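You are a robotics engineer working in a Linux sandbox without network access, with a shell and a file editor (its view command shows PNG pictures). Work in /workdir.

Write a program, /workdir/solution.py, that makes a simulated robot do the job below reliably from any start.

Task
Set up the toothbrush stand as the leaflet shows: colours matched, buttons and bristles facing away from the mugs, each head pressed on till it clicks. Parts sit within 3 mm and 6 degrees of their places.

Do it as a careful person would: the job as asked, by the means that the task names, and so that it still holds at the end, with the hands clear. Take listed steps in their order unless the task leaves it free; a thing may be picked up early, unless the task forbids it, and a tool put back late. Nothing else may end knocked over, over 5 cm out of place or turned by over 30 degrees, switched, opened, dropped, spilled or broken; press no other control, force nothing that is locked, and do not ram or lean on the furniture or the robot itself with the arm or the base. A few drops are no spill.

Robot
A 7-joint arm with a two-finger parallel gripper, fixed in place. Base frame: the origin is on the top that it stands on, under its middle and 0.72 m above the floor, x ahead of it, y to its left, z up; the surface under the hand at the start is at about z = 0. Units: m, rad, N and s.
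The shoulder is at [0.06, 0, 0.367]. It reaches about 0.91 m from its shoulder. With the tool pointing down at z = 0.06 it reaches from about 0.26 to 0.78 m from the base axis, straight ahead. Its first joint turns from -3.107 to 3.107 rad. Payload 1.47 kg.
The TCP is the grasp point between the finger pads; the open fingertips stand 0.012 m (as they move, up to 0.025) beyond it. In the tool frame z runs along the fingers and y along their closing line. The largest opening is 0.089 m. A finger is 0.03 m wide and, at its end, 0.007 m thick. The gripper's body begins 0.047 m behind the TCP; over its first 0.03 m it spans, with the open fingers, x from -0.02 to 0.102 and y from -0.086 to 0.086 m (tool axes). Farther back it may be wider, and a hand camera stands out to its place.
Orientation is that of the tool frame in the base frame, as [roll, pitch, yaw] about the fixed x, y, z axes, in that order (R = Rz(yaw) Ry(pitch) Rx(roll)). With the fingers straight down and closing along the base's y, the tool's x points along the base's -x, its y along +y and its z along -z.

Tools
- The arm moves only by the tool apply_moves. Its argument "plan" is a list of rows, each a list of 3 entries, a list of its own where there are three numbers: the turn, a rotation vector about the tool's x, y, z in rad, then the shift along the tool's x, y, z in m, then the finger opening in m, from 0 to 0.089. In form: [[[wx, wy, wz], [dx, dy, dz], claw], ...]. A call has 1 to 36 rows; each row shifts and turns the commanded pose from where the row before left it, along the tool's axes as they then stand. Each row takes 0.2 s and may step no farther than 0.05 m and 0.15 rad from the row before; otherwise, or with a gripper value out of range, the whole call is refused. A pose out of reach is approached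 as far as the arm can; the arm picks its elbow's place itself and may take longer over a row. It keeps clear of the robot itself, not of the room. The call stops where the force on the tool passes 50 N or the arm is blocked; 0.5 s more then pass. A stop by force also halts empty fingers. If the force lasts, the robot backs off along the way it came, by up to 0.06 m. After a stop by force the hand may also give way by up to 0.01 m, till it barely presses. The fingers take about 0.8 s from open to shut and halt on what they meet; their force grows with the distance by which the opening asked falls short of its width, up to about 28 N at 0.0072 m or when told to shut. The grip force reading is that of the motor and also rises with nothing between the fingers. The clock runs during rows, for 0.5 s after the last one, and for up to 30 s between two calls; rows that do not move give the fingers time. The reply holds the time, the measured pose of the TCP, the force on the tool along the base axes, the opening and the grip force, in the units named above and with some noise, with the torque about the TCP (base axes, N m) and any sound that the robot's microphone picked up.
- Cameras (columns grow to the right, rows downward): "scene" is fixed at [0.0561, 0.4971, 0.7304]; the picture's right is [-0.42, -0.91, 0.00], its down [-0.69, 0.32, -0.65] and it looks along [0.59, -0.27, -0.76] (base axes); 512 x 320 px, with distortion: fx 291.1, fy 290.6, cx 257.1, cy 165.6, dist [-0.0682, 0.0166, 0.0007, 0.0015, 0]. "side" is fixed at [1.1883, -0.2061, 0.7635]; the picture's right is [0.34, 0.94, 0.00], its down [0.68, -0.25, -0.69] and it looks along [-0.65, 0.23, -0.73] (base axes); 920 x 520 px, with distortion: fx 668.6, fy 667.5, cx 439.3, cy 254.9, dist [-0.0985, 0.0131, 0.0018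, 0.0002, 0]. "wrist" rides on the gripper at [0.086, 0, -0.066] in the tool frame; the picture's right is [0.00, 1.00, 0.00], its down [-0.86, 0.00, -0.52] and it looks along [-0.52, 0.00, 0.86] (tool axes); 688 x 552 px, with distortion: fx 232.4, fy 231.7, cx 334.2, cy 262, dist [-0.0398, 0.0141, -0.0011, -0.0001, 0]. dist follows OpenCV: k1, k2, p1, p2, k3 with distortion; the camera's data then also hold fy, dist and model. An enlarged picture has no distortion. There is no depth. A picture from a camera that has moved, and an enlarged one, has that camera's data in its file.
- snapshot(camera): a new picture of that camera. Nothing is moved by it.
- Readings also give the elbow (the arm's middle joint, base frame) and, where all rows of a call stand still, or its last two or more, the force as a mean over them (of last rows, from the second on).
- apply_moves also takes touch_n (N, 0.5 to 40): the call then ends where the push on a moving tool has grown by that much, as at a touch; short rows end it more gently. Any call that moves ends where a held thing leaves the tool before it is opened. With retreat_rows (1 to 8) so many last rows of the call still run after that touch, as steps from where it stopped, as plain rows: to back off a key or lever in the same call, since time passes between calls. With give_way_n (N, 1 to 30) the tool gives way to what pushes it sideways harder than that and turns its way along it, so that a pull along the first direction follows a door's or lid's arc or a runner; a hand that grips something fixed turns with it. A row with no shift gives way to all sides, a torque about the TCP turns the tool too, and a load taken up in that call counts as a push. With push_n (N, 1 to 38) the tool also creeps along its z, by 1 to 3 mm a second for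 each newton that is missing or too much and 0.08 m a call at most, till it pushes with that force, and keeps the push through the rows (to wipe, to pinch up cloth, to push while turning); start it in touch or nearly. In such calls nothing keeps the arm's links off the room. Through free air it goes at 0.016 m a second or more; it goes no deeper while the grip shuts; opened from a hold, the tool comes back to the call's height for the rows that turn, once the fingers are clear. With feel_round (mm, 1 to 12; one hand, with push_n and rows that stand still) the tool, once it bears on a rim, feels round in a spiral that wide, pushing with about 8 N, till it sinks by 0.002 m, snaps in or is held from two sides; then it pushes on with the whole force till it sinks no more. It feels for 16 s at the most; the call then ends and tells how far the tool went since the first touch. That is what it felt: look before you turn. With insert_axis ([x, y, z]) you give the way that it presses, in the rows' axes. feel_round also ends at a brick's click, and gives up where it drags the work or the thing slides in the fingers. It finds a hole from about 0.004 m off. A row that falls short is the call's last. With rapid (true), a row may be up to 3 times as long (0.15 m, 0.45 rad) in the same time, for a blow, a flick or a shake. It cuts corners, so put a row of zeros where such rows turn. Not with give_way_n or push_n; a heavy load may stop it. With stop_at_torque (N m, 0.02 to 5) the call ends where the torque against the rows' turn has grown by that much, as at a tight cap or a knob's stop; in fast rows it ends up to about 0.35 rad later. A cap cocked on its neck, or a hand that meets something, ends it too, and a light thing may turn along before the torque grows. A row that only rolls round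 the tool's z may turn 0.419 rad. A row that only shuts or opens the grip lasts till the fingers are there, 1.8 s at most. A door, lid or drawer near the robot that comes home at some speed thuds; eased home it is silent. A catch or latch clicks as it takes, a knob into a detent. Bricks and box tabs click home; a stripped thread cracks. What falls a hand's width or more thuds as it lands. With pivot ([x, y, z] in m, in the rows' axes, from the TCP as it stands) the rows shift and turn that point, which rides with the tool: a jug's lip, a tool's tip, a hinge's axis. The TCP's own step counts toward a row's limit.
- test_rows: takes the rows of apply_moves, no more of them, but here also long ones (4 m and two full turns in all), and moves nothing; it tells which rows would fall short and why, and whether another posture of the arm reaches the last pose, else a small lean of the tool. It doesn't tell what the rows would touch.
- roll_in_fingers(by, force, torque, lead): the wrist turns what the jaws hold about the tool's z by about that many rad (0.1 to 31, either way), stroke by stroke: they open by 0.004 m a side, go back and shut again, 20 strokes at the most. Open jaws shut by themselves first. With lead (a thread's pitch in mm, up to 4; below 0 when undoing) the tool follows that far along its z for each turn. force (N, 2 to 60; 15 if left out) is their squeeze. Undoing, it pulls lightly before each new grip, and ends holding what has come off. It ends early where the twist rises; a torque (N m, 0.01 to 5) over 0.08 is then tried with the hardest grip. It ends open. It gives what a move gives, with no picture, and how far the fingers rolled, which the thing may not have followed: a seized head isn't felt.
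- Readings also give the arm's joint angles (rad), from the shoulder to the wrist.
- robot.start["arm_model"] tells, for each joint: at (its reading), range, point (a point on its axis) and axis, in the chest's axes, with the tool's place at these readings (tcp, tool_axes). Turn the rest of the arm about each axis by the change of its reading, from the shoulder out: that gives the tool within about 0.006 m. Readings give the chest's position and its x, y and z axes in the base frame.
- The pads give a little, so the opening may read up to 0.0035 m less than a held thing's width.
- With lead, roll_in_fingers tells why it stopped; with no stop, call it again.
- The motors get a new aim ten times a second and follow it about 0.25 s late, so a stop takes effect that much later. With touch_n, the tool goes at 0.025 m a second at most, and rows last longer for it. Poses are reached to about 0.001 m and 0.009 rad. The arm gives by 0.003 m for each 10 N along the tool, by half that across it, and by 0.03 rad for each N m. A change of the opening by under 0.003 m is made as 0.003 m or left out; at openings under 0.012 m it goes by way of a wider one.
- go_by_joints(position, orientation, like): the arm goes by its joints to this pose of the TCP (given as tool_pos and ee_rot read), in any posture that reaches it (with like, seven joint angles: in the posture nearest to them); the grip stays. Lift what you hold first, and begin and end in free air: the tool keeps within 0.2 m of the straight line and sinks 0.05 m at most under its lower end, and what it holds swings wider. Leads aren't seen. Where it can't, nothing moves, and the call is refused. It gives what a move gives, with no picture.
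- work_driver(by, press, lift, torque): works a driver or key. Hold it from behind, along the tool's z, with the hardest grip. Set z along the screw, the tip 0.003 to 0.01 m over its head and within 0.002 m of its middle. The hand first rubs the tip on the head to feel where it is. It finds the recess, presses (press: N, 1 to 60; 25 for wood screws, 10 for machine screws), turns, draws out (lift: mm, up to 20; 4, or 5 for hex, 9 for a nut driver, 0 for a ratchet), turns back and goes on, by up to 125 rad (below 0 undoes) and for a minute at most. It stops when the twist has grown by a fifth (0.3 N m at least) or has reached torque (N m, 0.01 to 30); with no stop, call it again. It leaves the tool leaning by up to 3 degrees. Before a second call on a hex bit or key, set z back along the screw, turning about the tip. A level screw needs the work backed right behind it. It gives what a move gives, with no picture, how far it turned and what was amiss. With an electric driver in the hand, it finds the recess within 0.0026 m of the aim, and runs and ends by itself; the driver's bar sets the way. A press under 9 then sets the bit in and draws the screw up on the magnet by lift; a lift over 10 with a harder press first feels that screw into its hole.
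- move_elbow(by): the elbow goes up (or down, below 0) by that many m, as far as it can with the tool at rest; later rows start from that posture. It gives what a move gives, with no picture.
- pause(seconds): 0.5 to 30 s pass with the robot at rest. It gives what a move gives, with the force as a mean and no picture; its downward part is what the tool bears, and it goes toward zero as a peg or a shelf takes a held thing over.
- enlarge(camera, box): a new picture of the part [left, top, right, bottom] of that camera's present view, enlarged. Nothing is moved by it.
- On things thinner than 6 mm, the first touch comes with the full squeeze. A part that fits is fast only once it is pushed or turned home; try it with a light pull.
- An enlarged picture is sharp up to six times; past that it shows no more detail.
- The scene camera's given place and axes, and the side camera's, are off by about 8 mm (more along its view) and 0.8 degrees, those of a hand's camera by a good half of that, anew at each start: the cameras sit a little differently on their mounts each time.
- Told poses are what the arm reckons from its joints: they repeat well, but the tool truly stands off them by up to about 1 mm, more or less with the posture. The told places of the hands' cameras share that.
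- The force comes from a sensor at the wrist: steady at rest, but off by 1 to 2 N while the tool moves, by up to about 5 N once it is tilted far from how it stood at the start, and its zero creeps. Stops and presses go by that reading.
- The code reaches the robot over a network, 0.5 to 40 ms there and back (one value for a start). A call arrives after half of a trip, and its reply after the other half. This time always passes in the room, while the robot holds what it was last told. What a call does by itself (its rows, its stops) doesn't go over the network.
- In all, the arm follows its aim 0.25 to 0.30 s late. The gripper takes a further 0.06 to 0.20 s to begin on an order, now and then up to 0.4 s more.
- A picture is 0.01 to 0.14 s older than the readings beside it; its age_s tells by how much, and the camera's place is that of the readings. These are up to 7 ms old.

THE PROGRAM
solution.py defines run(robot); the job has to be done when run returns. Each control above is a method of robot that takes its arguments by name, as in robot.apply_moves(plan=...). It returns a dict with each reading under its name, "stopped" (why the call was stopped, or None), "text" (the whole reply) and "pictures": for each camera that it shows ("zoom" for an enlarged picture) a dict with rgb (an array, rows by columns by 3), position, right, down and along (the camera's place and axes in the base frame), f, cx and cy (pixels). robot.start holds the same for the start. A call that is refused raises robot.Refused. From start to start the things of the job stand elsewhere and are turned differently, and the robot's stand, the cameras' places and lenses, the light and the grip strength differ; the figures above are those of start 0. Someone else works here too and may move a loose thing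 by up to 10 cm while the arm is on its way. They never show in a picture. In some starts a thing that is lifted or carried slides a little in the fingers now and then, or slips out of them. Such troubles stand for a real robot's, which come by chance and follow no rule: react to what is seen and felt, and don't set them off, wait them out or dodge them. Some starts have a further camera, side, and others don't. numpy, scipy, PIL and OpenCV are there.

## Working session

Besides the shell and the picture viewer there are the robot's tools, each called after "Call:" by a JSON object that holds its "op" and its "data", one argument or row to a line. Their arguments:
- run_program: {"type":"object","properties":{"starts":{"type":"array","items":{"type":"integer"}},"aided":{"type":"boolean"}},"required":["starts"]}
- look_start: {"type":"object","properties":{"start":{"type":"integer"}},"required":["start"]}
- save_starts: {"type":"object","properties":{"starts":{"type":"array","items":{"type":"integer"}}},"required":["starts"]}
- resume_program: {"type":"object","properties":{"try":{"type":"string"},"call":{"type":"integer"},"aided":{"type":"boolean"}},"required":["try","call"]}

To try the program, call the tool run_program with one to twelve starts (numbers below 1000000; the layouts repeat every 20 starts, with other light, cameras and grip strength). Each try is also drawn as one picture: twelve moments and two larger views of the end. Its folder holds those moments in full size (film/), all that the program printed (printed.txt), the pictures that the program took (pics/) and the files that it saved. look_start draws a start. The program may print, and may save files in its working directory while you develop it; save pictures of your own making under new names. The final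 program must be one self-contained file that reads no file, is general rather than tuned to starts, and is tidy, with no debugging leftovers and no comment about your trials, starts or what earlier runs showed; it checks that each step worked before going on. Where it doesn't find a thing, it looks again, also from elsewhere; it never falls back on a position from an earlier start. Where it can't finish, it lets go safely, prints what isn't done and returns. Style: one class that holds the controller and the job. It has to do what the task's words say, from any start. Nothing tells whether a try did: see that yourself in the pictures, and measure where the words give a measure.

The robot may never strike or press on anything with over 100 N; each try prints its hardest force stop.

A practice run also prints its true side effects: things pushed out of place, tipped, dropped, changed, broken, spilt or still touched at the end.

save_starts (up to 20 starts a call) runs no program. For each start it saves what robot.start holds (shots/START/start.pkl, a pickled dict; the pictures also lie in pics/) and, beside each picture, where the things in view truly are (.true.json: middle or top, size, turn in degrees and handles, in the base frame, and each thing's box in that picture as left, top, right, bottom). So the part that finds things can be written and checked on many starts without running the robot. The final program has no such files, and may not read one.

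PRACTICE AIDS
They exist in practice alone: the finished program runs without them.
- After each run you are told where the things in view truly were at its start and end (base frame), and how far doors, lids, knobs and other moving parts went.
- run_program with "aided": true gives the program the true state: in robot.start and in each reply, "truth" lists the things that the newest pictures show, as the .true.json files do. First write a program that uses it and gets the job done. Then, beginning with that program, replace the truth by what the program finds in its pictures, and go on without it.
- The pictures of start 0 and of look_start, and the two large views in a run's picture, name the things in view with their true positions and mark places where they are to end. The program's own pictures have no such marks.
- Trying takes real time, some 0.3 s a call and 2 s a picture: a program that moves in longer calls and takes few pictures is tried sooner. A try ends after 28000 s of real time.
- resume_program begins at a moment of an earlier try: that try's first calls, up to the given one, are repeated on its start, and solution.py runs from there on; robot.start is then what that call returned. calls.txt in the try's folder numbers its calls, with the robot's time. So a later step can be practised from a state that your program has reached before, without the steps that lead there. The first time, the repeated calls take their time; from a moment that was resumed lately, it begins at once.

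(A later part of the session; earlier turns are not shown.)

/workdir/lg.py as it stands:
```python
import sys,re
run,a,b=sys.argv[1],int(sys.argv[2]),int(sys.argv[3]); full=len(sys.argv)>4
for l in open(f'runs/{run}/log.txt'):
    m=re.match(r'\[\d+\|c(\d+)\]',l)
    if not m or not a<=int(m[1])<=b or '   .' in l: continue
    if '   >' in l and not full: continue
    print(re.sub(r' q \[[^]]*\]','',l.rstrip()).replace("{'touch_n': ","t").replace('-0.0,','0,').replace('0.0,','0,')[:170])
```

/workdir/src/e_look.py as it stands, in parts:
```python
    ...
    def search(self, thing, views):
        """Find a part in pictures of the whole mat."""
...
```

View /workdir/v/o.png

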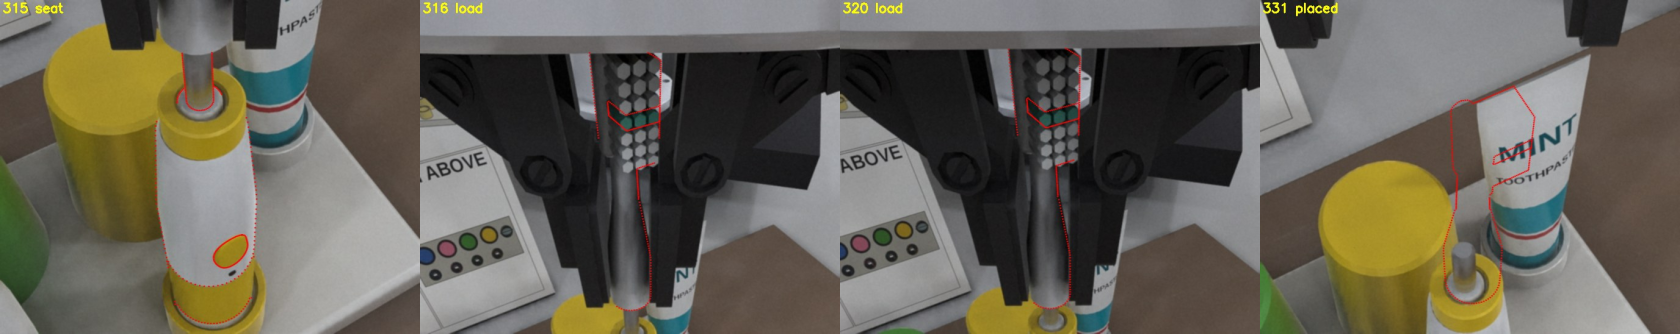

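```bash
cd /workdir; cat > hs.py <<'E'
import re,glob,sys,numpy as np
for d in sorted(sum((glob.glob(f'runs/{p}_start*') for p in sys.argv[1:]),[])):
    out=[]; cur=None
    for l in open(d+'/log.txt'):
        m=re.match(r'\[\d+\|c(\d+)\] (\w+) (.*)',l)
        if not m: continue
        if m[2]=='PLAN': cur=dict(c=m[1],down=[],st=[],pl=None,ld=None) if m[3].startswith('head') else None; out+=[cur] if cur else []
        elif cur and m[2]=='down': cur['down'].append(eval(re.search(r'd(\[.*?\])',m[3])[1])[2])
        elif cur and m[2]=='stroke' and cur['pl'] is None: cur['st'].append((float(re.search(r'([-\d.]+) *\] d',m[3])[1]),eval(re.search(r'd(\[.*?\])',m[3])[1])[2]))
        elif cur and m[2]=='placed' and cur['pl'] is None: cur['pl']=(eval(re.search(r' d(\[.*?\])',m[3])[1])[2],float(re.search(r'tilt (\S+)',m[3])[1]))
    print(d[-3:],' | '.join(f"{','.join(f'{x:.0f}' for x in c['down'])}>{min([s[1] for s in c['st']],default=0):.0f}@{max([s[0] for s in c['st']],default=0):.0f}N>{c['pl'][0]:.0f}/{c['pl'][1]:.0f}°" for c in out if c['pl'] and c['down']))
E
python3 hs.py 013 014 016
```

```text
100 20,20,14>7@10N>3/0° | 13>6@8N>4/0° | 12>6@6N>3/1° | 11>5@10N>3/0°
102 10>5@8N>3/1° | 10>4@8N>3/2° | 20,21,15>7@13N>3/0° | 10>7@6N>7/0°
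201 12>5@8N>6/1° | 20,19,13>7@9N>7/1° | 19,12>6@7N>6/0° | 12>4@11N>3/0°
203 14>6@12N>6/1° | 10>7@1N>8/1° | 13>6@9N>6/1° | 11>7@3N>4/0°
204 12>7@10N>4/0° | 10>6@4N>6/0° | 12>5@8N>6/0°
205 18,13>7@9N>4/0° | 12>7@5N>3/0° | 12>6@8N>4/0° | 13>6@10N>4/0°
206 13>7@5N>6/0° | 10>6@3N>6/2° | 12>6@6N>7/0° | 11>6@7N>6/0°
207 13>7@7N>7/0° | 13>6@6N>3/0° | 13>6@8N>6/2° | 11>6@8N>6/1°
208 12>7@6N>7/1° | 9>4@6N>4/2° | 13>7@8N>7/0° | 9>5@3N>6/1°
209 13>7@10N>7/0° | 11>6@6N>4/1° | 12>5@7N>2/0° | 12>4@11N>3/0°
210 12>6@10N>4/0° | 17,12>5@8N>6/2° | 13>5@10N>3/0° | 12>5@11N>6/0°
212 18,10>6@3N>7/1° | 11>6@4N>5/0° | 13>6@12N>6/1° | 11>5@10N>4/0°
218 5>6@0N>6/0° | 9>4@5N>5/1° | 12>6@11N>4/0° | 14>6@13N>3/0°
402 10>7@0N>4/1° | 13>5@12N>3/0° | 13>6@10N>6/0° | 11>5@9N>6/1°
403 16>15@17N>10/8° | 8>7@7N>0/4°
404 12>7@6N>8/1° | 9>7@0N>4/1° | 13>6@10N>6/1° | 12>5@12N>3/0°
411 15>14@19N>0/3° | 13>6@11N>6/0° | 13>7@7N>7/1° | 16>15@18N>1/3° | 12>5@11N>3/0°
412 12>6@7N>7/1° | 12>5@11N>3/0° | 10>3@9N>4/1° | 12>5@8N>4/0°
413 12>5@12N>3/0° | 12>6@7N>4/0° | 13>5@13N>3/0° | 12>5@8N>3/0°
414 
415 12>6@6N>3/0° | 11>4@8N>3/0° | 9>7@3N>1/1° | 10>6@6N>6/2°
416 13>6@10N>7/1° | 12>6@8N>4/0° | 12>6@7N>6/1° | 12>5@10N>4/0°
417 12>5@10N>6/1° | 11>5@7N>6/2° | 13>6@10N>6/0° | 12>4@12N>6/0°
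418 11>6@6N>6/0° | 11>3@12N>1/0° | 11>5@5N>6/2° | 12>5@10N>4/0°
419 11>7@4N>7/0° | 12>5@9N>6/1° | 13>5@10N>4/1° | 12>7@6N>8/1°
```

```bash
cd /workdir; python3 lg.py 016_start403 375 410 f | grep -v -e stroke -e "still there" | cut -c1-140; grep -E "c40[3-8]\]   >" runs/016_start403/log.txt | grep -o "q \[[^]]*\]"
```

```text
[627|c375] stand 0.9617646126853122
[627|c375] search head None 0.75 None
[627|c375] PLAN head yellow 0.1 lean -0.1 heading 75 (327.6,-306.4,157.9) yaw 89.7 tilt 0.1
[654|c376]   > 21  [0.4372, -0.5103, 0.1308] F [-0.1, 0.4, -0.1] w 0.0308 0.0
[655|c377]   > 2  [0.4387, -0.5095, 0.1319] F [-0.2, 0.2, -0.2] w 0.0308 0.1
[655|c378] sight head 1.58 (439.8,-511.4,8.0) yaw 71.9 tilt 0.0 d[0.3, -0.4, -0.0] r[0, 0, -1.9]
[656|c379]   > 2  [0.4375, -0.5104, 0.1309] F [-0.1, 0.5, -0.1] w 0.0308 0.0
[661|c380]   > 24 t5} [0.4375, -0.5104, 0.0432] F [-0.1, 0.3, -0.3] w 0.0308 0.0
[661|c381] sight head 1.41 (440.1,-511.9,8.0) yaw 71.9 tilt 0.0 d[0.2, -0.4, -0.0] r[0, 0, 0.0]
[662|c382]   > 2  [0.4385, -0.5106, 0.0432] F [0.1, 0.1, -0.1] w 0.0308 0.1
[664|c383]   > 3  [0.4386, -0.5105, 0.0432] F [0.1, 0.2, -0.1] w 0.014 28.2
[666|c384]   > 7  [0.4384, -0.5104, 0.0779] F [-0.3, 0.1, -0.6] w 0.014 28.6
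[666|c385] load head 0.75 1.27 (438.9,-512.4,42.3) yaw 72.1 tilt 1.0 change d[-0.5, 1.0, 0.4] r[1.0, 0.3, -0.1]
[671|c386]   > 23  [0.3277, -0.3033, 0.2576] F [0, 0.2, -0.3] w 0.014 28.0
[671|c387] load head 1.21 1.21 (328.2,-305.5,222.0) yaw 89.2 tilt 0.4 change d[-0.3, -0.2, -0.0] r[0, -0.2, -0.0]
[673|c388]   > 8  [0.3271, -0.3047, 0.218] F [0, 0.2, -0.1] w 0.014 28.2
[673|c389] seat yellow handle 0.65 (325.9,-306.0,26.1) yaw 90.4 tilt 0.0 change d[-2.8, -0.4, 0.1] r[0, 0, 0.0]
[673|c390] load head 1.2 1.2 (327.7,-306.8,182.2) yaw 89.9 tilt 0.2 change d[0, 0.1, 0.2] r[0.1, 0.1, -0.1]
[675|c391]   > 3  [0.3275, -0.3041, 0.2159] F [0, 0.3, -0.2] w 0.014 28.7
[676|c392]   > 6 t4} [0.3287, -0.3031, 0.2112] F [0, 0.2, -0.1] w 0.014 27.8
[676|c392] entry d[0.6, 0.4, -1.6] r[-0.2, 0, 0.2]
[680|c393]   > 22 t6} [0.3285, -0.304, 0.202] F [-0.2, 0.2, 1.8] w 0.014 28.6 stopped in row 15: TOUCH
[680|c393] down d[0.4, -0.5, 8.2] r[-0.2, 0, -0.2]
[680|c394] load head 1.19 1.19 (329.3,-306.3,166.4) yaw 89.4 tilt 0.4 change d[0.3, -0.1, -0.2] r[-0.1, -0.3, 0.0]
[682|c395]   > 3 t20} [0.328, -0.3032, 0.2014] F [-0.7, 0.5, 5.1] w 0.014 28.0
[684|c396]   > 3 t20} [0.3286, -0.3042, 0.201] F [-0.4, 0.2, 6.9] w 0.014 28.3
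[685|c397]   > 3 t20} [0.3266, -0.3027, 0.201] F [0.6, -0.4, 2.2] w 0.014 27.8
[686|c398]   > 2 t20} [0.3276, -0.303, 0.2011] F [-0.1, 0.2, 2.7] w 0.014 27.8
[687|c399]   > 3  [0.3276, -0.303, 0.201] F [-0.1, 0.4, 2.6] w 0.034 0.0  heard: thud
[690|c400]   > 10  [0.3268, -0.3027, 0.2881] F [-0.2, 0.2, -0.6] w 0.034 0.0
[690|c401] placed head [0.57, 0.3, 0.15, 0.6] (328.0,-309.5,158.1) yaw -98.9 tilt 4.4 d[-0.7, -3.8, 0.1] r[4.0, 5.2, 171.3]
[696|c402]   > 23  [0.331, -0.3083, 0.2813] F [-0.7, 0.1, -0.4] w 0.0308 0.0
[702|c403]   > 24 t5} [0.3319, -0.3082, 0.1926] F [-0.7, 0.1, 0.0] w 0.0308 0.0
[702|c404] sight head 0.19 (328.0,-309.3,158.1) yaw -98.9 tilt 5.1 d[0.1, 0.2, -0.0] r[-0.6, 0.3, 0.0]
[702|c404] SETBACK the head is not where it was
[705|c405]   > 11  [0.3316, -0.3074, 0.2933] F [-0.7, 0.1, -0.5] w 0.0308 0.0
[708|c406]   > 15  [0.3089, -0.3518, 0.26] F [-0.6, 0.4, -0.6] w 0.0888 0.0 stopped in row 8: the force on the tool passed its limit at 50 N
[708|c406] SETBACK the move was stopped: stopped in row 8: the force on the tool passed its limit at 50 N (the readings are from after the s
[709|c407]   > 5  [0.309, -0.3519, 0.301] F [-0.5, 0.1, -0.4] w 0.0888 0.2  stops so far: 1, the hardest at 50 N
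[711|c408]   > 12  [0.3065, -0.354, 0.3205] F [-0.4, 0.4, -0.3] w 0.0888 0.0 stopped in row 4: the arm was blocked (forearm on something out
[711|c408] SETBACK the move was stopped: stopped in row 4: the arm was blocked (forearm on something outside); the commanded pose is now the
[712|c409]   > 2  [0.3065, -0.3541, 0.3206] F [-0.4, 0.3, -0.4] w 0.0888 0.0  hardest press of base, trunk or arm so far: 35 N stops so far:
[714|c410]   > 12  [0.3049, -0.3562, 0.3425] F [-0.4, 0.3, -0.4] w 0.0888 0.0 stopped in row 4: the arm was blocked (forearm on something ou
[714|c410] SETBACK the move was stopped: stopped in row 4: the arm was blocked (forearm on something outside); the commanded pose is now the
q [1.0, -1.2, -1.5, 2.2, -1.3, 1.6, -2.7]
q [1.0, -1.2, -1.3, 2.1, -1.1, 1.7, -2.7]
q [1.0, -1.6, -1.2, 2.2, -1.4, 2.0, -3.1]
q [1.0, -1.5, -1.1, 2.1, -1.3, 2.0, -3.1]
q [1.1, -1.6, -1.0, 2.1, -1.4, 2.2, -3.1]
```

View /workdir/runs/016_start403/film.png

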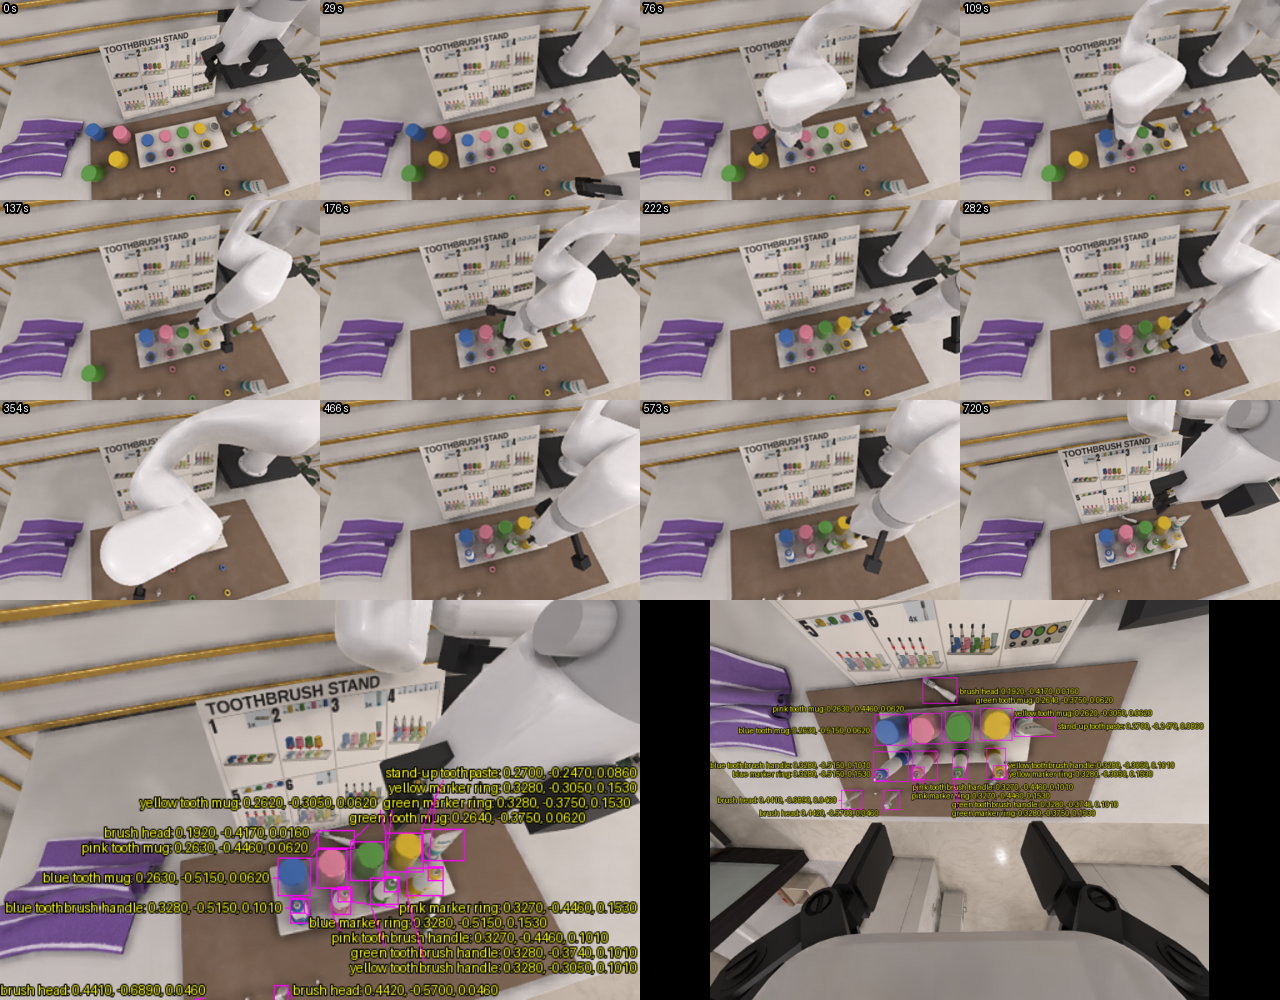

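```bash
cd /workdir && wc -l src/*.py && ls runs | tail -30
```

```text
  256 src/a_shapes.py
  226 src/b_vision.py
  176 src/c_search.py
  284 src/d_arm.py
   43 src/dbg.py
  214 src/e_look.py
  169 src/f_plan.py
  360 src/g_job.py
    3 src/z_run.py
 1731 total
014_start205
014_start206
014_start207
014_start208
014_start209
014_start210
014_start212
014_start218
015_start300
015_start302
015_start305
015_start307
015_start311
015_start313
015_start314
015_start315
015_start317
015_start319
016_start402
016_start403
016_start404
016_start411
016_start412
016_start413
016_start414
016_start415
016_start416
016_start417
016_start418
016_start419
```

```bash
cd /workdir && cat src/a_shapes.py
```

```text
"""Set up the toothbrush stand in the leaflet's order: mugs, toothpaste, handles, rings, heads.

Every part is a few convex solids whose outlines are fitted to the pictures of the hand camera.
A part's frame has its origin in the middle of its foot and z up; buttons and bristles face -y.
The stand's frame has x along the row, toward the toothpaste, and y toward the mugs.
"""
from contextlib import suppress
from functools import lru_cache
from itertools import permutations, product
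from types import SimpleNamespace

import cv2
import numpy as np
from scipy.spatial import ConvexHull, cKDTree
from scipy.spatial.transform import Rotation

MM = 0.001
DEG = np.pi / 180
UP = np.array([0.0, 0.0, 1.0])
OPEN = 0.089
TRIES = 8

COLOURS = ("blue", "pink", "green", "yellow")
ORDER = ("mug", "tube", "handle", "ring", "head")
# Hue from and to (degrees), least saturation, and least saturation under a sheen, after white balance.
HUES = {"blue": (200, 240, 0.30, 0.12), "pink": (318, 368, 0.22, 0.10), "green": (75, 140, 0.28, 0.12),
        "yellow": (36, 64, 0.50, 0.17), "teal": (148, 198, 0.28, 0.12)}

PLATE = 18 * MM
ROW = (-105 * MM, -35 * MM, 35 * MM, 105 * MM)
PAD_Y = 65 * MM
CUP = (163 * MM, 58 * MM)
SHOULDER, NECK, SHAFT = 122 * MM, 132 * MM, 151 * MM
HEIGHT = {"mug": 72 * MM, "tube": 120 * MM, "handle": SHAFT, "ring": 10 * MM, "head": 76 * MM}
# The turn about its axis after which a part looks the same again.
PERIOD = {"mug": 15 * DEG, "tube": np.pi, "handle": 2 * np.pi, "ring": 15 * DEG, "head": 2 * np.pi}
ROUND = ("mug", "ring")


def frame(axes=None, origin=(0, 0, 0)):
    pose = np.eye(4)
    if axes is not None:
        pose[:3, :3] = axes
    pose[:3, 3] = origin
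    return pose


def turn(vector):
    return cv2.Rodrigues(np.asarray(vector, float))[0]


def turn_between(a, b):
    """Rotation vector, in the outer axes, that takes pose a to pose b."""
    return Rotation.from_matrix(b[:3, :3] @ a[:3, :3].T).as_rotvec()


def is_near(a, b, shift, angle):
    return np.linalg.norm(a[:3, 3] - b[:3, 3]) < shift and np.linalg.norm(turn_between(a, b)) < angle


def upright(x, y, z, yaw=0.0):
    return frame(turn(UP * yaw), (x, y, z))


def shifted(pose, by):
    return frame(pose[:3, :3], pose[:3, 3] + by)


def raised(pose, by):
    return shifted(pose, UP * by)


def twisted(pose, twist, about):
    """The pose after a shift and a turn (six numbers) in the frame `about`."""
    return about @ frame(turn(twist[3:]), twist[:3]) @ inverse(about) @ pose


def inverse(pose):
    return frame(pose[:3, :3].T, -pose[:3, :3].T @ pose[:3, 3])


def carry(pose, points):
    return np.asarray(points) @ pose[:3, :3].T + pose[:3, 3]


def wrap(angle, period=2 * np.pi):
    return (angle + period / 2) % period - period / 2


def yaw_of(pose):
    return np.arctan2(pose[1, 0] - pose[0, 1], pose[0, 0] + pose[1, 1])


def tilt_of(pose):
    return np.arccos(np.clip(pose[2, 2], -1, 1))


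def heading_of(tool):
    return np.arctan2(tool[1, 1], tool[0, 1]) - np.pi / 2


def pointing(heading, lean):
    """Tool axes with the camera looking toward `heading` and the fingers swung that way by `lean`."""
    return turn(UP * heading) @ np.diag([-1.0, 1.0, -1.0]) @ turn([0, -lean, 0])


def solid(paint, points_mm, traced=True):
    points = np.asarray(points_mm, float) * MM
    hull = ConvexHull(points)
    middle = (points.min(0) + points.max(0)) / 2
    return SimpleNamespace(paint=paint, traced=traced and paint != "red", points=points[hull.vertices],
                           faces=points[hull.simplices], planes=np.unique(hull.equations.round(7), axis=0),
                           middle=middle, radius=np.linalg.norm(points - middle, axis=1).max())


def oval(half_x, half_y, z, at=(0, 0), count=32):
    angle = np.arange(count) * 2 * np.pi / count
    return np.c_[at[0] + half_x * np.cos(angle), at[1] + half_y * np.sin(angle), np.full(count, z)]


def lathe(paint, *profile, at=(0, 0), traced=True):
    return solid(paint, np.vstack([oval(r, r, z, at) for r, z in profile]), traced)


def block(paint, xs, ys, zs, traced=True):
    return solid(paint, list(product(xs, ys, zs)), traced)


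def rounded_block(paint, xs, ys, zs, radius):
    ball = np.array([p for p in product((-1, 0, 1), repeat=3) if any(p)], float)
    ball *= radius / np.linalg.norm(ball, axis=1, keepdims=True)
    corners = product(*[(low + radius, high - radius) for low, high in (xs, ys, zs)])
    return solid(paint, np.vstack([ball + corner for corner in corners]))


def tube_part(paint, *heights):
    return solid(paint, np.vstack([oval(13.1 + 0.074 * z, 0.6 + 14.3 * max(0, 1 - ((z - 20) / 93) ** 2.15), z)
                                   for z in heights]))


@lru_cache(maxsize=None)
def shape_of(kind, colour):
    """The solids of a part, in millimetres; the stand's colour is that of its four places."""
    if kind == "mug":
        return [lathe(colour, (28.35, 0), (24.5, 70), (22.5, 72))]
    if kind == "ring":
        return [lathe(colour, (9.2, 0), (9.8, 0.6), (9.8, 9.4), (9.2, 10))]
    if kind == "tube":
        return [lathe("teal", (15.1, 0), (15.1, 20)), tube_part("white", 20, 34), tube_part("red", 34, 39),
                tube_part("teal", 39, 48, 57.5), tube_part("white", 57.5, 72, 86, 100, 113),
                tube_part("white", 113, 119.8), tube_part("dark", 119.8, 120)]
    if kind == "handle":
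        rim = oval(5.2, 8.7, 0)
        rim[:, 2] = -np.sqrt(13.7 ** 2 - rim[:, 0] ** 2)
        button = np.vstack([rim, oval(4.8, 8.05, -14)])[:, [0, 2, 1]] + [0, 0, 78]
        return [lathe("white", (12.7, 0), (13.6, 1), (13.6, 26)),
                lathe(colour, (13.65, 26), (13.65, 58)),
                lathe("white", (13.6, 58), (13.6, 88), (10.8, 121), (10, 122)),
                lathe("white", (5.1, 122), (5.1, 131.4), (4.5, 132)),
                lathe("steel", (3, 132), (3, 149.5), (1.8, 151)),
                solid(colour, button)]
    if kind == "head":
        return [lathe("white", (6.8, 0), (7.25, 0.5), (7.25, 18), (3.8, 40)),
                lathe("white", (3.8, 40), (3.4, 53)),
                rounded_block("white", (-5.9, 5.9), (-2.5, 2.85), (52, 76), 2.3),
                block("white", (-4.1, 4.1), (-11.1, -2.5), (54.4, 63.3)),
                block("teal", (-4.1, 4.1), (-11.1, -2.5), (63.3, 66.4)),
                block("white", (-4.1, 4.1), (-11.1, -2.5), (66.4, 74.5))]
    solids = [block("white", (-145, 189), (-25, 101), (-18, 0), traced=False),
              lathe("white", (19.5, 0), (19.5, 14), at=np.divide(CUP, MM), traced=False)]
    for x, paint in zip(np.divide(ROW, MM), colour):
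        solids.append(lathe(paint, (23.65, 0), (22.25, 7.2), at=(x, PAD_Y / MM)))
        solids.append(lathe(paint, (17.9, 0), (17.9, 21.4), (17.2, 22.1), at=(x, 0)))
    return solids


def squashed(shape, across, share):
    """The solids pressed together to this share of their size along the direction `across`."""
    scale = np.eye(3) - (1 - share) * np.outer(across, across)
    return [solid(body.paint, body.points @ scale / MM) for body in shape]


def fingertip(opening):
    """How far the fingertips stand beyond the TCP; they swing on links as they close."""
    return np.sqrt(0.055 ** 2 - (opening / 2 - 0.009) ** 2) - 0.030


@lru_cache(maxsize=None)
def hand_shape(opening):
    """The solids of the gripper in the tool frame, the two pads first."""
    tip, half = fingertip(opening) / MM, opening / 2 / MM
    pad = [*product((-13, 13), (0, 7), (1,)), *product((-15, 15), (0, 8), (-3,)), *product((-15, 15), (0, 10), (-37,))]
    knuckle = [*product((-14, 14), (4, 14), (-16,)), *product((-14, 14), (4, 27), (-46,)),
               *product((-15, 15), (10, 41), (-62,))]
    link = [*product((-15, 15), (10, 41), (-62,)), *product((-15, 15), (30 - half, 55 - half), (-95 - tip,))]
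    fingers = [solid("hand", (np.array(points) + [0, half, tip]) * [1, side, 1])
               for points in (pad, knuckle, link) for side in (-1, 1)]
    return fingers + [solid("hand", [*product((-20, 20), (-36, 36), (-45,)), *product((-21, 21), (-54, 54), (-60,)),
                                     *product((-38, 38), (-45, 45), (-150,))]),
                      block("hand", (-57, -30), (-22, 22), (-130, -81))]


CAMERA_BODY = [solid("hand", [(x, y, z) for x, z in ((74, -71), (94, -59), (108, -82), (88, -94)) for y in (-18, 18)]),
               solid("hand", [*product((20,), (-6, 6), (-125, -105)), *product((75,), (-6, 6), (-92, -72))])]


def spread_over(solids, gap):
    """Points spread over the solids' surfaces."""
    points = []
    for face in np.concatenate([body.faces for body in solids]):
        count = int(np.ptp(face, axis=0).max() / gap) + 1
        a, b = np.triu_indices(count + 1)
        points.append(np.c_[a, b - a, count - b] @ face / count)
    points = np.vstack(points)
    points = points[np.argsort(-np.hypot(points[:, 0], points[:, 1]) - points[:, 2])]
    return points[np.unique((points // gap).astype(int), axis=0, return_index=True)[1]]


@lru_cache(maxsize=None)
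def skin_of(kind, colour):
    return spread_over(shape_of(kind, colour), (8 if kind == "stand" else 4) * MM)


@lru_cache(maxsize=None)
def hand_skin(opening):
    return spread_over(hand_shape(opening) + CAMERA_BODY, 8 * MM)


def skin(thing, pose=None):
    return carry(thing.pose if pose is None else pose, skin_of(thing.kind, thing.colour))


def distance_to(solids, points):
    """A lower bound of the least distance from the points to the solids."""
    least = np.inf
    for body in solids:
        near = points[np.linalg.norm(points - body.middle, axis=1) < body.radius + 0.05]
        if len(near):
            least = min(least, (near @ body.planes[:, :3].T + body.planes[:, 3]).max(1).min())
    return least


def lowest(solids, pose):
    return min(carry(pose, body.points)[:, 2].min() for body in solids)


def new_thing(kind, colour, pose=None):
    return SimpleNamespace(kind=kind, colour=colour, pose=pose, shape=shape_of(kind, colour),
                           name=f"{colour} {kind}" if colour in COLOURS else kind, seat=None,
                           done=False, clicked=False, tries=0, failed=[])


def is_lying(thing):
    return tilt_of(thing.pose) > 35 * DEG
```

```bash
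cd /workdir && cat src/g_job.py
```

```text
    # Taking a part

    def check_round(self):
        """Look whether the parts in view are still in their places."""
        view = self.look()
        for thing in self.others(self.stand, self.held):
            others = self.others(thing)
            if is_gone(view, thing, others) and quality([self.close_up(thing)], thing, others) < 0.6:
                self.forget(thing)
                raise Setback(f"the {thing.name} is not where it was")

    def sight(self, thing, closely):
        """Fit a part that is to be taken to an enlarged picture; False if it was far from where it was thought."""
        before, others, sigma = thing.pose, self.others(thing), self.freedom(thing)
        view = self.close_up(thing)
        if closely or sigma is FALLEN:
            score = fit([view], thing, 0.3 * sigma * [1, 1, 1, 1, 1, thing.kind in ("tube", "handle")], others)
        else:
            score = fit_freely([view], thing, sigma, others)
        spin = yaw_of(inverse(before) @ thing.pose)
        thing.pose = thing.pose @ upright(0, 0, 0, wrap(spin, PERIOD[thing.kind]) - spin)
        dbg('sight', thing.name, round(score, 2), show(thing.pose), dbg_diff(thing.pose, before)); dbg_draw(view, [thing], others, 'sight')  #DBG
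        if score < 0.8:
            thing.pose = before
        if score < (0.25 if closely else 0.6):
            thing.failed += [self.tool] * (sigma is FALLEN)
            self.forget(thing, mistaken=True)
            raise Setback(f"the {thing.name} is not where it was")
        return is_near(before, thing.pose, 5 * MM, 6 * DEG)

    @staticmethod
    def above(thing, tool):
        """The tool pose raised till the fingertips are well over the part."""
        tips = carry(tool, [(x, 0, 0.026) for x in (-0.015, 0.015)])[:, 2].min()
        return raised(tool, max(0.045, skin(thing)[:, 2].max() + 0.02 - tips))

    def approach(self, plan):
        """Go above the part and look; False if it stands otherwise than the plan took it to."""
        thing = plan.thing
        self.grip, hover = plan.width + 16 * MM, self.above(thing, thing.pose @ plan.grasp)
        self.travel(hover)
        if not self.just_looked:
            self.check_round()
        self.just_looked = False
        self.move(hover, step=0.02)
        return self.sight(thing, closely=False)

    def grasp(self, plan):
        """Lower the open fingers round the part and close them."""
        thing = plan.thing
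        self.grip, tool = plan.width + 16 * MM, thing.pose @ plan.grasp
        self.move(self.above(thing, tool))
        if self.move(tool, step=4 * MM, touch_n=5) and self.tool[2, 3] > tool[2, 3] + 2.5 * MM:
            thing.failed.append(tool)
            raise Setback(f"the hand met something on its way down to the {thing.name}")
        least = self.tool[2, 3] + MM if self.reply["stopped"] else 0
        self.sight(thing, closely=True)
        tool = thing.pose @ plan.grasp
        tool = raised(tool, max(0, least - tool[2, 3]))
        if least or not is_near(self.tool, tool, MM, 2 * DEG):
            self.move(tool, step=2 * MM)
        self.set_grip(0)
        if not self.holds() or abs(self.opening - plan.width) > max(5 * MM, plan.width / 4):
            thing.failed.append(tool)
            self.set_grip(plan.width + 16 * MM)
            raise Setback(f"the fingers did not close on the {thing.name} as they should")
        self.held, self.in_hand = thing, inverse(self.tool) @ thing.pose
        if thing.kind == "tube":
            thing.shape = squashed(thing.shape, self.in_hand[1, :3], 0.87)

    def pick(self, plan):
        thing = plan.thing
        self.grasp(plan)
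        lift, thing.seat = 0.035 if thing.kind == "head" else 0.022 + ENTRY[thing.kind] * bool(thing.seat), None
        self.move(raised(self.tool, lift), step=6 * MM)
        self.see_load()

    def see_load(self):
        """Measure how the held part sits in the fingers; it may have slid or swung."""
        thing, known = self.held, self.tool @ self.in_hand
        thing.pose = known
        view, others = self.close_up(thing), self.others(thing)
        about = self.tool @ frame(None, (0, 0, fingertip(self.opening) - 8 * MM))
        sigma = np.array(IN_HAND[thing.kind]) * [MM, MM, MM, DEG, DEG, DEG]
        first = fit([view], thing, sigma, others, about, reach=(4 if thing.kind == "tube" else 2) * MM)
        best, best_pose = first, thing.pose if first > 0.7 else known
        for slide, swing in product((0, 4, 8, *range(14, 60, 7)), (0, -6, 6, -13, 13)):
            if best > 1.2 or slide * MM > HEIGHT[thing.kind] * 0.6:
                break
            thing.pose = raised(twisted(known, np.array([0, 0, 0, 0, swing * DEG, 0]), about), -slide * MM)
            score = fit([view], thing, sigma, others, about)
            if score > max(best, first + 0.2, 0.9):
                best, best_pose = score, thing.pose
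        thing.pose = best_pose
        dbg('load', thing.name, round(first, 2), round(best, 2), show(thing.pose), 'change', dbg_diff(inverse(self.tool) @ thing.pose, self.in_hand)); dbg_draw(view, [thing], others, 'load')  #DBG
        if best < 0.5:
            raise Setback(f"the {thing.name} is not seen as it should be in the fingers")
        self.in_hand = inverse(self.tool) @ thing.pose

    # Setting it down

    def see_seat(self, thing, seat):
        """Fit what takes the part to an enlarged picture."""
        self.stand.pose, thing.pose = self.surveyed, self.tool @ self.in_hand
        if thing.kind in ("ring", "head"):
            target, pose = self.part("handle", seat), self.seat_pose("handle", seat)
            target.pose = pose @ upright(0, 0, 0, yaw_of(target.pose) - yaw_of(pose))
            view = self.look(skin(target)[skin_of("handle", seat)[:, 2] > 0.05])
        else:
            target = self.stand
            view = self.look(skin(target)[np.linalg.norm(skin(target) - thing.pose[:3, 3], axis=1) < 0.13])
        before = target.pose
        score = fit([view], target, STEADY, self.others(target), reach=2.5 * MM)
        dbg('seat', target.name, round(score, 2), show(target.pose), 'change', dbg_diff(target.pose, before)); dbg_draw(view, [target], self.others(target), 'seat')  #DBG
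        if score < 0.3:
            self.doubtful = True
            raise Setback(f"the {target.name} is not where it was")
        if score < 0.8:
            target.pose = before

    def goal_of(self, plan):
        """Where the part is to stand, by the latest fit of its seat."""
        if not plan.seat:
            return plan.goal
        pose = self.seat_pose(plan.thing.kind, plan.seat)
        return pose @ upright(0, 0, 0, yaw_of(plan.goal) - yaw_of(pose))

    def follow_load(self, plan):
        """See the load, and make sure that the hand still has room at the goal."""
        self.see_load()
        thing, grasp = plan.thing, inverse(self.in_hand)
        if plan.seat and not self.placing(thing, grasp, plan.width, [(plan.seat, self.goal_of(plan))]):
            raise Setback(f"the {thing.name} has slid too far in the fingers")

    def put(self, plan):
        """Bring the held part to its goal, feel that it is down, and let go."""
        thing, entry = plan.thing, ENTRY[plan.thing.kind] * bool(plan.seat)
        threaded = plan.seat and thing.kind in ("ring", "head")

        def tool(height):
            return raised(self.goal_of(plan), height) @ inverse(self.in_hand)

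        def gap():
            return (self.tool @ self.in_hand)[2, 3] - self.goal_of(plan)[2, 3]

        self.travel(tool(entry + 0.022))
        self.follow_load(plan)
        for nudge in np.array([(0, 0), (0, 0), (1, 0), (-1, 0), (0, 1), (0, -1)]) * MM:
            self.move(raised(self.tool, max(0, entry + 6 * MM - gap())), raised(tool(0), max(gap(), entry + 6 * MM)),
                      tool(entry + 6 * MM), step=8 * MM)
            if plan.seat:
                self.see_seat(thing, plan.seat)
            self.follow_load(plan)
            aside = self.tool[:3, :2] @ nudge * [1, 1, 0]
            self.move(shifted(tool(entry + 3 * MM), aside), step=2 * MM)
            met = self.move(shifted(tool(entry - 1.5 * MM), aside), step=MM, touch_n=4)
            dbg('entry', dbg_diff(self.tool, tool(entry)))  #DBG
            if not met:
                self.move(shifted(tool(-3 * MM), aside), step=MM, touch_n=6 if threaded else 4)
            dbg('down', dbg_diff(self.tool, tool(0)))  #DBG
            if gap() > 1.5 * MM:
                self.see_load()
            if not plan.seat or gap() < (entry - 2.5 * MM if threaded else 2.5 * MM):
                break
        else:
            thing.failed.append(self.tool)
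            raise Setback(f"the {thing.name} does not go in")
        if plan.seat and thing.kind == "head":
            self.push(thing, tool(0), 16, until=7.5 * MM)
        self.let_go()
        thing.seat = plan.seat
        self.settle(thing)
        self.move(self.above(thing, self.tool), step=0.01)

    def let_go(self):
        """Open the fingers wider than all of the part that they will pass on their way up."""
        thing, self.held = self.held, None
        thing.pose, thing.shape = self.tool @ self.in_hand, shape_of(thing.kind, thing.colour)
        passed = skin(thing)[:, 2] > lowest(hand_shape(round(self.opening, 3))[:2], self.tool)
        width = 2 * abs(skin(thing, self.in_hand)[passed, 1]).max(initial=self.opening / 2)
        self.set_grip(width + (16 if thing.kind == "head" else 9) * MM)

    def stroke(self, tool, by):
        """A short vertical move that also brings the hand, which gives under load, back to the line of `tool`."""
        self.move(raised(tool, self.tool[2, 3] - tool[2, 3] + by), step=2 * MM, touch_n=20)
        dbg('stroke', self.force - self.unloaded, dbg_diff(self.tool, tool))  #DBG
        return self.force[2] - self.unloaded[2]

    def push(self, head, tool, most, until, ease=True):
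        """Push a head down till it clicks, the force reaches `most` or the hand is within `until` of `tool`."""
        force = self.force[2] - self.unloaded[2]
        while force < most and self.tool[2, 3] > tool[2, 3] + until:
            force = self.stroke(tool, -2.5 * MM)
            if "snap" in self.reply["text"] or "click" in self.reply["text"]:
                head.clicked = True
                break
        if ease:
            self.ease(tool)

    def ease(self, tool):
        for _ in range(10):
            force = self.force[2] - self.unloaded[2]
            if force < 4:
                break
            self.stroke(tool, min(4 * MM, 0.5 * MM * force))
        self.stroke(tool, 0)

    # Finishing it

    def judge(self, thing):
        """Fit a part that is in its seat to an enlarged picture from above."""
        view, others, found = self.close_up(thing), self.others(thing), []
        seat = self.seat_pose(thing.kind, thing.seat)
        home = seat @ upright(0, 0, 0, yaw_of(thing.pose) - yaw_of(seat))
        for thing.pose in (home, raised(home, thing.pose[2, 3] - home[2, 3]), thing.pose):
            sigma = SEATED * [1, 1, 1, 1, 1, thing.kind not in ROUND]
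            found.append((fit([view], thing, sigma, others, reach=3 * MM) - 0.04 * len(found), thing.pose))
        score, thing.pose = max(found, key=lambda entry: entry[0])
        if score < 1 and thing.kind not in ROUND:
            found.append((fit_freely([view], thing, SEATED, others) - 0.15, thing.pose))
            score, thing.pose = max(found, key=lambda entry: entry[0])
        dbg('placed', thing.name, [round(f[0], 2) for f in found], show(thing.pose), dbg_diff(thing.pose, seat)); dbg_draw(view, [thing], others, 'placed')  #DBG
        if score < 0.55:
            self.forget(thing, mistaken=True)
            raise Setback(f"the {thing.name} did not stay in its place")

    def is_in_seat(self, thing):
        if not thing.seat:
            return False
        miss = inverse(self.seat_pose(thing.kind, thing.seat)) @ thing.pose
        if thing.kind == "head":
            return miss[2, 3] < ENTRY["head"]
        return np.linalg.norm(miss[:3, 3]) < 2.7 * MM and tilt_of(miss) < 4 * DEG

    def misturn(self, thing):
        return 0 if thing.kind in ROUND else wrap(yaw_of(thing.pose) - yaw_of(self.stand.pose), PERIOD[thing.kind])

    def twist(self, plan):
        """Turn a part in its seat to face the right way; a head is pushed down so that its handle stays."""
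        thing = plan.thing
        self.grasp(plan)
        tool, angle = self.tool, self.misturn(thing)
        if thing.kind == "head":
            self.push(thing, tool, 10, until=-6 * MM, ease=False)
        tool = twisted(tool, np.r_[0, 0, 0, -UP * angle], frame(None, thing.pose[:3, 3]))
        self.move(*(twisted(tool, np.r_[0, 0, self.tool[2, 3] - tool[2, 3], UP * angle * share],
                            frame(None, thing.pose[:3, 3])) for share in np.linspace(1, 0, 6)[1:]))
        self.ease(tool)
        self.let_go()
        self.move(self.above(thing, self.tool), step=0.01)

    def press(self, head):
        """Press a head home with the shut fingertips on its top."""
        seat = self.seat_pose("head", head.seat)
        top = carry(seat, UP * HEIGHT["head"])
        headings = np.arange(0, 360, 30) * DEG
        tools = [frame(pointing(yaw_of(seat) + heading, 0), top + UP * (fingertip(0) + MM)) for heading in headings]
        costs = self.reach_costs(tools, 0.04)[0] + np.cos(headings) ** 2 + [
            0.1 * abs(self.wrist_turn(tool) - self.wrist_turn(self.tool)) for tool in tools]
        tool, gap = tools[np.argmin(costs)], head.pose[2, 3] - seat[2, 3]
        self.grip = 0
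        self.travel(raised(tool, gap + 0.015))
        self.move(raised(tool, gap + 5 * MM), step=5 * MM)
        if not self.move(raised(tool, -3 * MM), step=MM, touch_n=3):
            self.forget(head)
            raise Setback("the head is not on its handle")
        self.push(head, tool, 43, until=-4 * MM)
        head.pose = raised(head.pose, self.tool[2, 3] - tool[2, 3] - gap)
        head.clicked |= self.tool[2, 3] - tool[2, 3] < 2 * MM
        self.move(raised(self.tool, 0.01), step=4 * MM)
        self.grip = 0.04
        self.move(raised(self.tool, 0.015))

    def finish(self, plan):
        """From above a part in its seat: look, then turn or press it till it is right."""
        thing = plan.thing
        for allowed in np.array([2.2, 2.5, 3, 3.5, 4]) * DEG:
            self.judge(thing)
            if not self.is_in_seat(thing):
                return
            if abs(self.misturn(thing)) > (4.2 * DEG if thing.clicked else allowed):
                self.twist(plan)
            elif thing.kind == "head" and not thing.clicked:
                self.press(thing)
            else:
                thing.done = True
                dbg('RESULT', thing.name, thing.seat)  #DBG
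                return

    # The job

    def carry_out(self, plan):
        thing = plan.thing
        dbg('PLAN', thing.name, plan.seat, round(plan.cost, 1), dbg_grasp(plan.grasp), show(plan.goal))  #DBG
        thing.tries += 1
        if not self.approach(plan):
            return
        if not self.is_in_seat(thing):
            self.pick(plan)
            self.put(plan)
        if thing.seat:
            self.finish(plan)
        else:
            self.sight(thing, closely=False)

    def free_hand(self, at_once):
        """Stand what the hand holds on a free spot, or `at_once` on what is under it, and go straight up."""
        thing = self.held
        if thing and not self.holds():
            self.let_go()
            self.forget(thing)
            self.robot.pause(seconds=3)
        elif thing and thing.seat:
            self.let_go()
        elif thing:
            thing.pose = self.tool @ self.in_hand
            goals = self.goals_aside(thing, tilt_of(thing.pose) * is_lying(thing))
            if plan := not at_once and self.placing(thing, inverse(self.in_hand), self.opening, goals):
                self.move(raised(self.tool, ENTRY[thing.kind] + 0.04), step=4 * MM)
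                self.travel(raised(plan.goal @ plan.grasp, 0.06))
            self.move(raised(self.tool, -0.25), step=2 * MM, touch_n=4)
            self.let_go()
            self.forget(thing)
        self.move(raised(self.tool, np.clip(0.3 - self.tool[2, 3], 0, 0.1)), step=0.01)

    def work(self):
        """Make move after move till a last look over everything shows nothing left to do."""
        setbacks, checked = 0, False
        while setbacks < 6:
            try:
                if setbacks:
                    self.free_hand(at_once=setbacks > 1)
                if self.doubtful or any(thing.pose is None and thing.tries < TRIES for thing in self.things):
                    self.look_over()
                    self.doubtful, self.just_looked = False, True
                setbacks = 0
                if plan := self.next_plan():
                    checked = False
                    self.carry_out(plan)
                elif checked:
                    return
                else:
                    checked = self.doubtful = True
            except Setback as setback:
                print(setback)
                dbg('SETBACK', setback)  #DBG
                setbacks += 1
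        raise RuntimeError("too many setbacks in a row")

    def run(self):
        try:
            self.survey()
            self.work()
        except (RuntimeError, Setback, self.robot.Refused) as error:
            print(f"Stopping: {error}")
            with suppress(Setback, self.robot.Refused):
                self.free_hand(at_once=True)
        left = [thing.name for thing in self.things if not thing.done] if self.things else ["all of it"]
        print(f"Not done: {', '.join(left)}" if left else "The stand is set up.")
```

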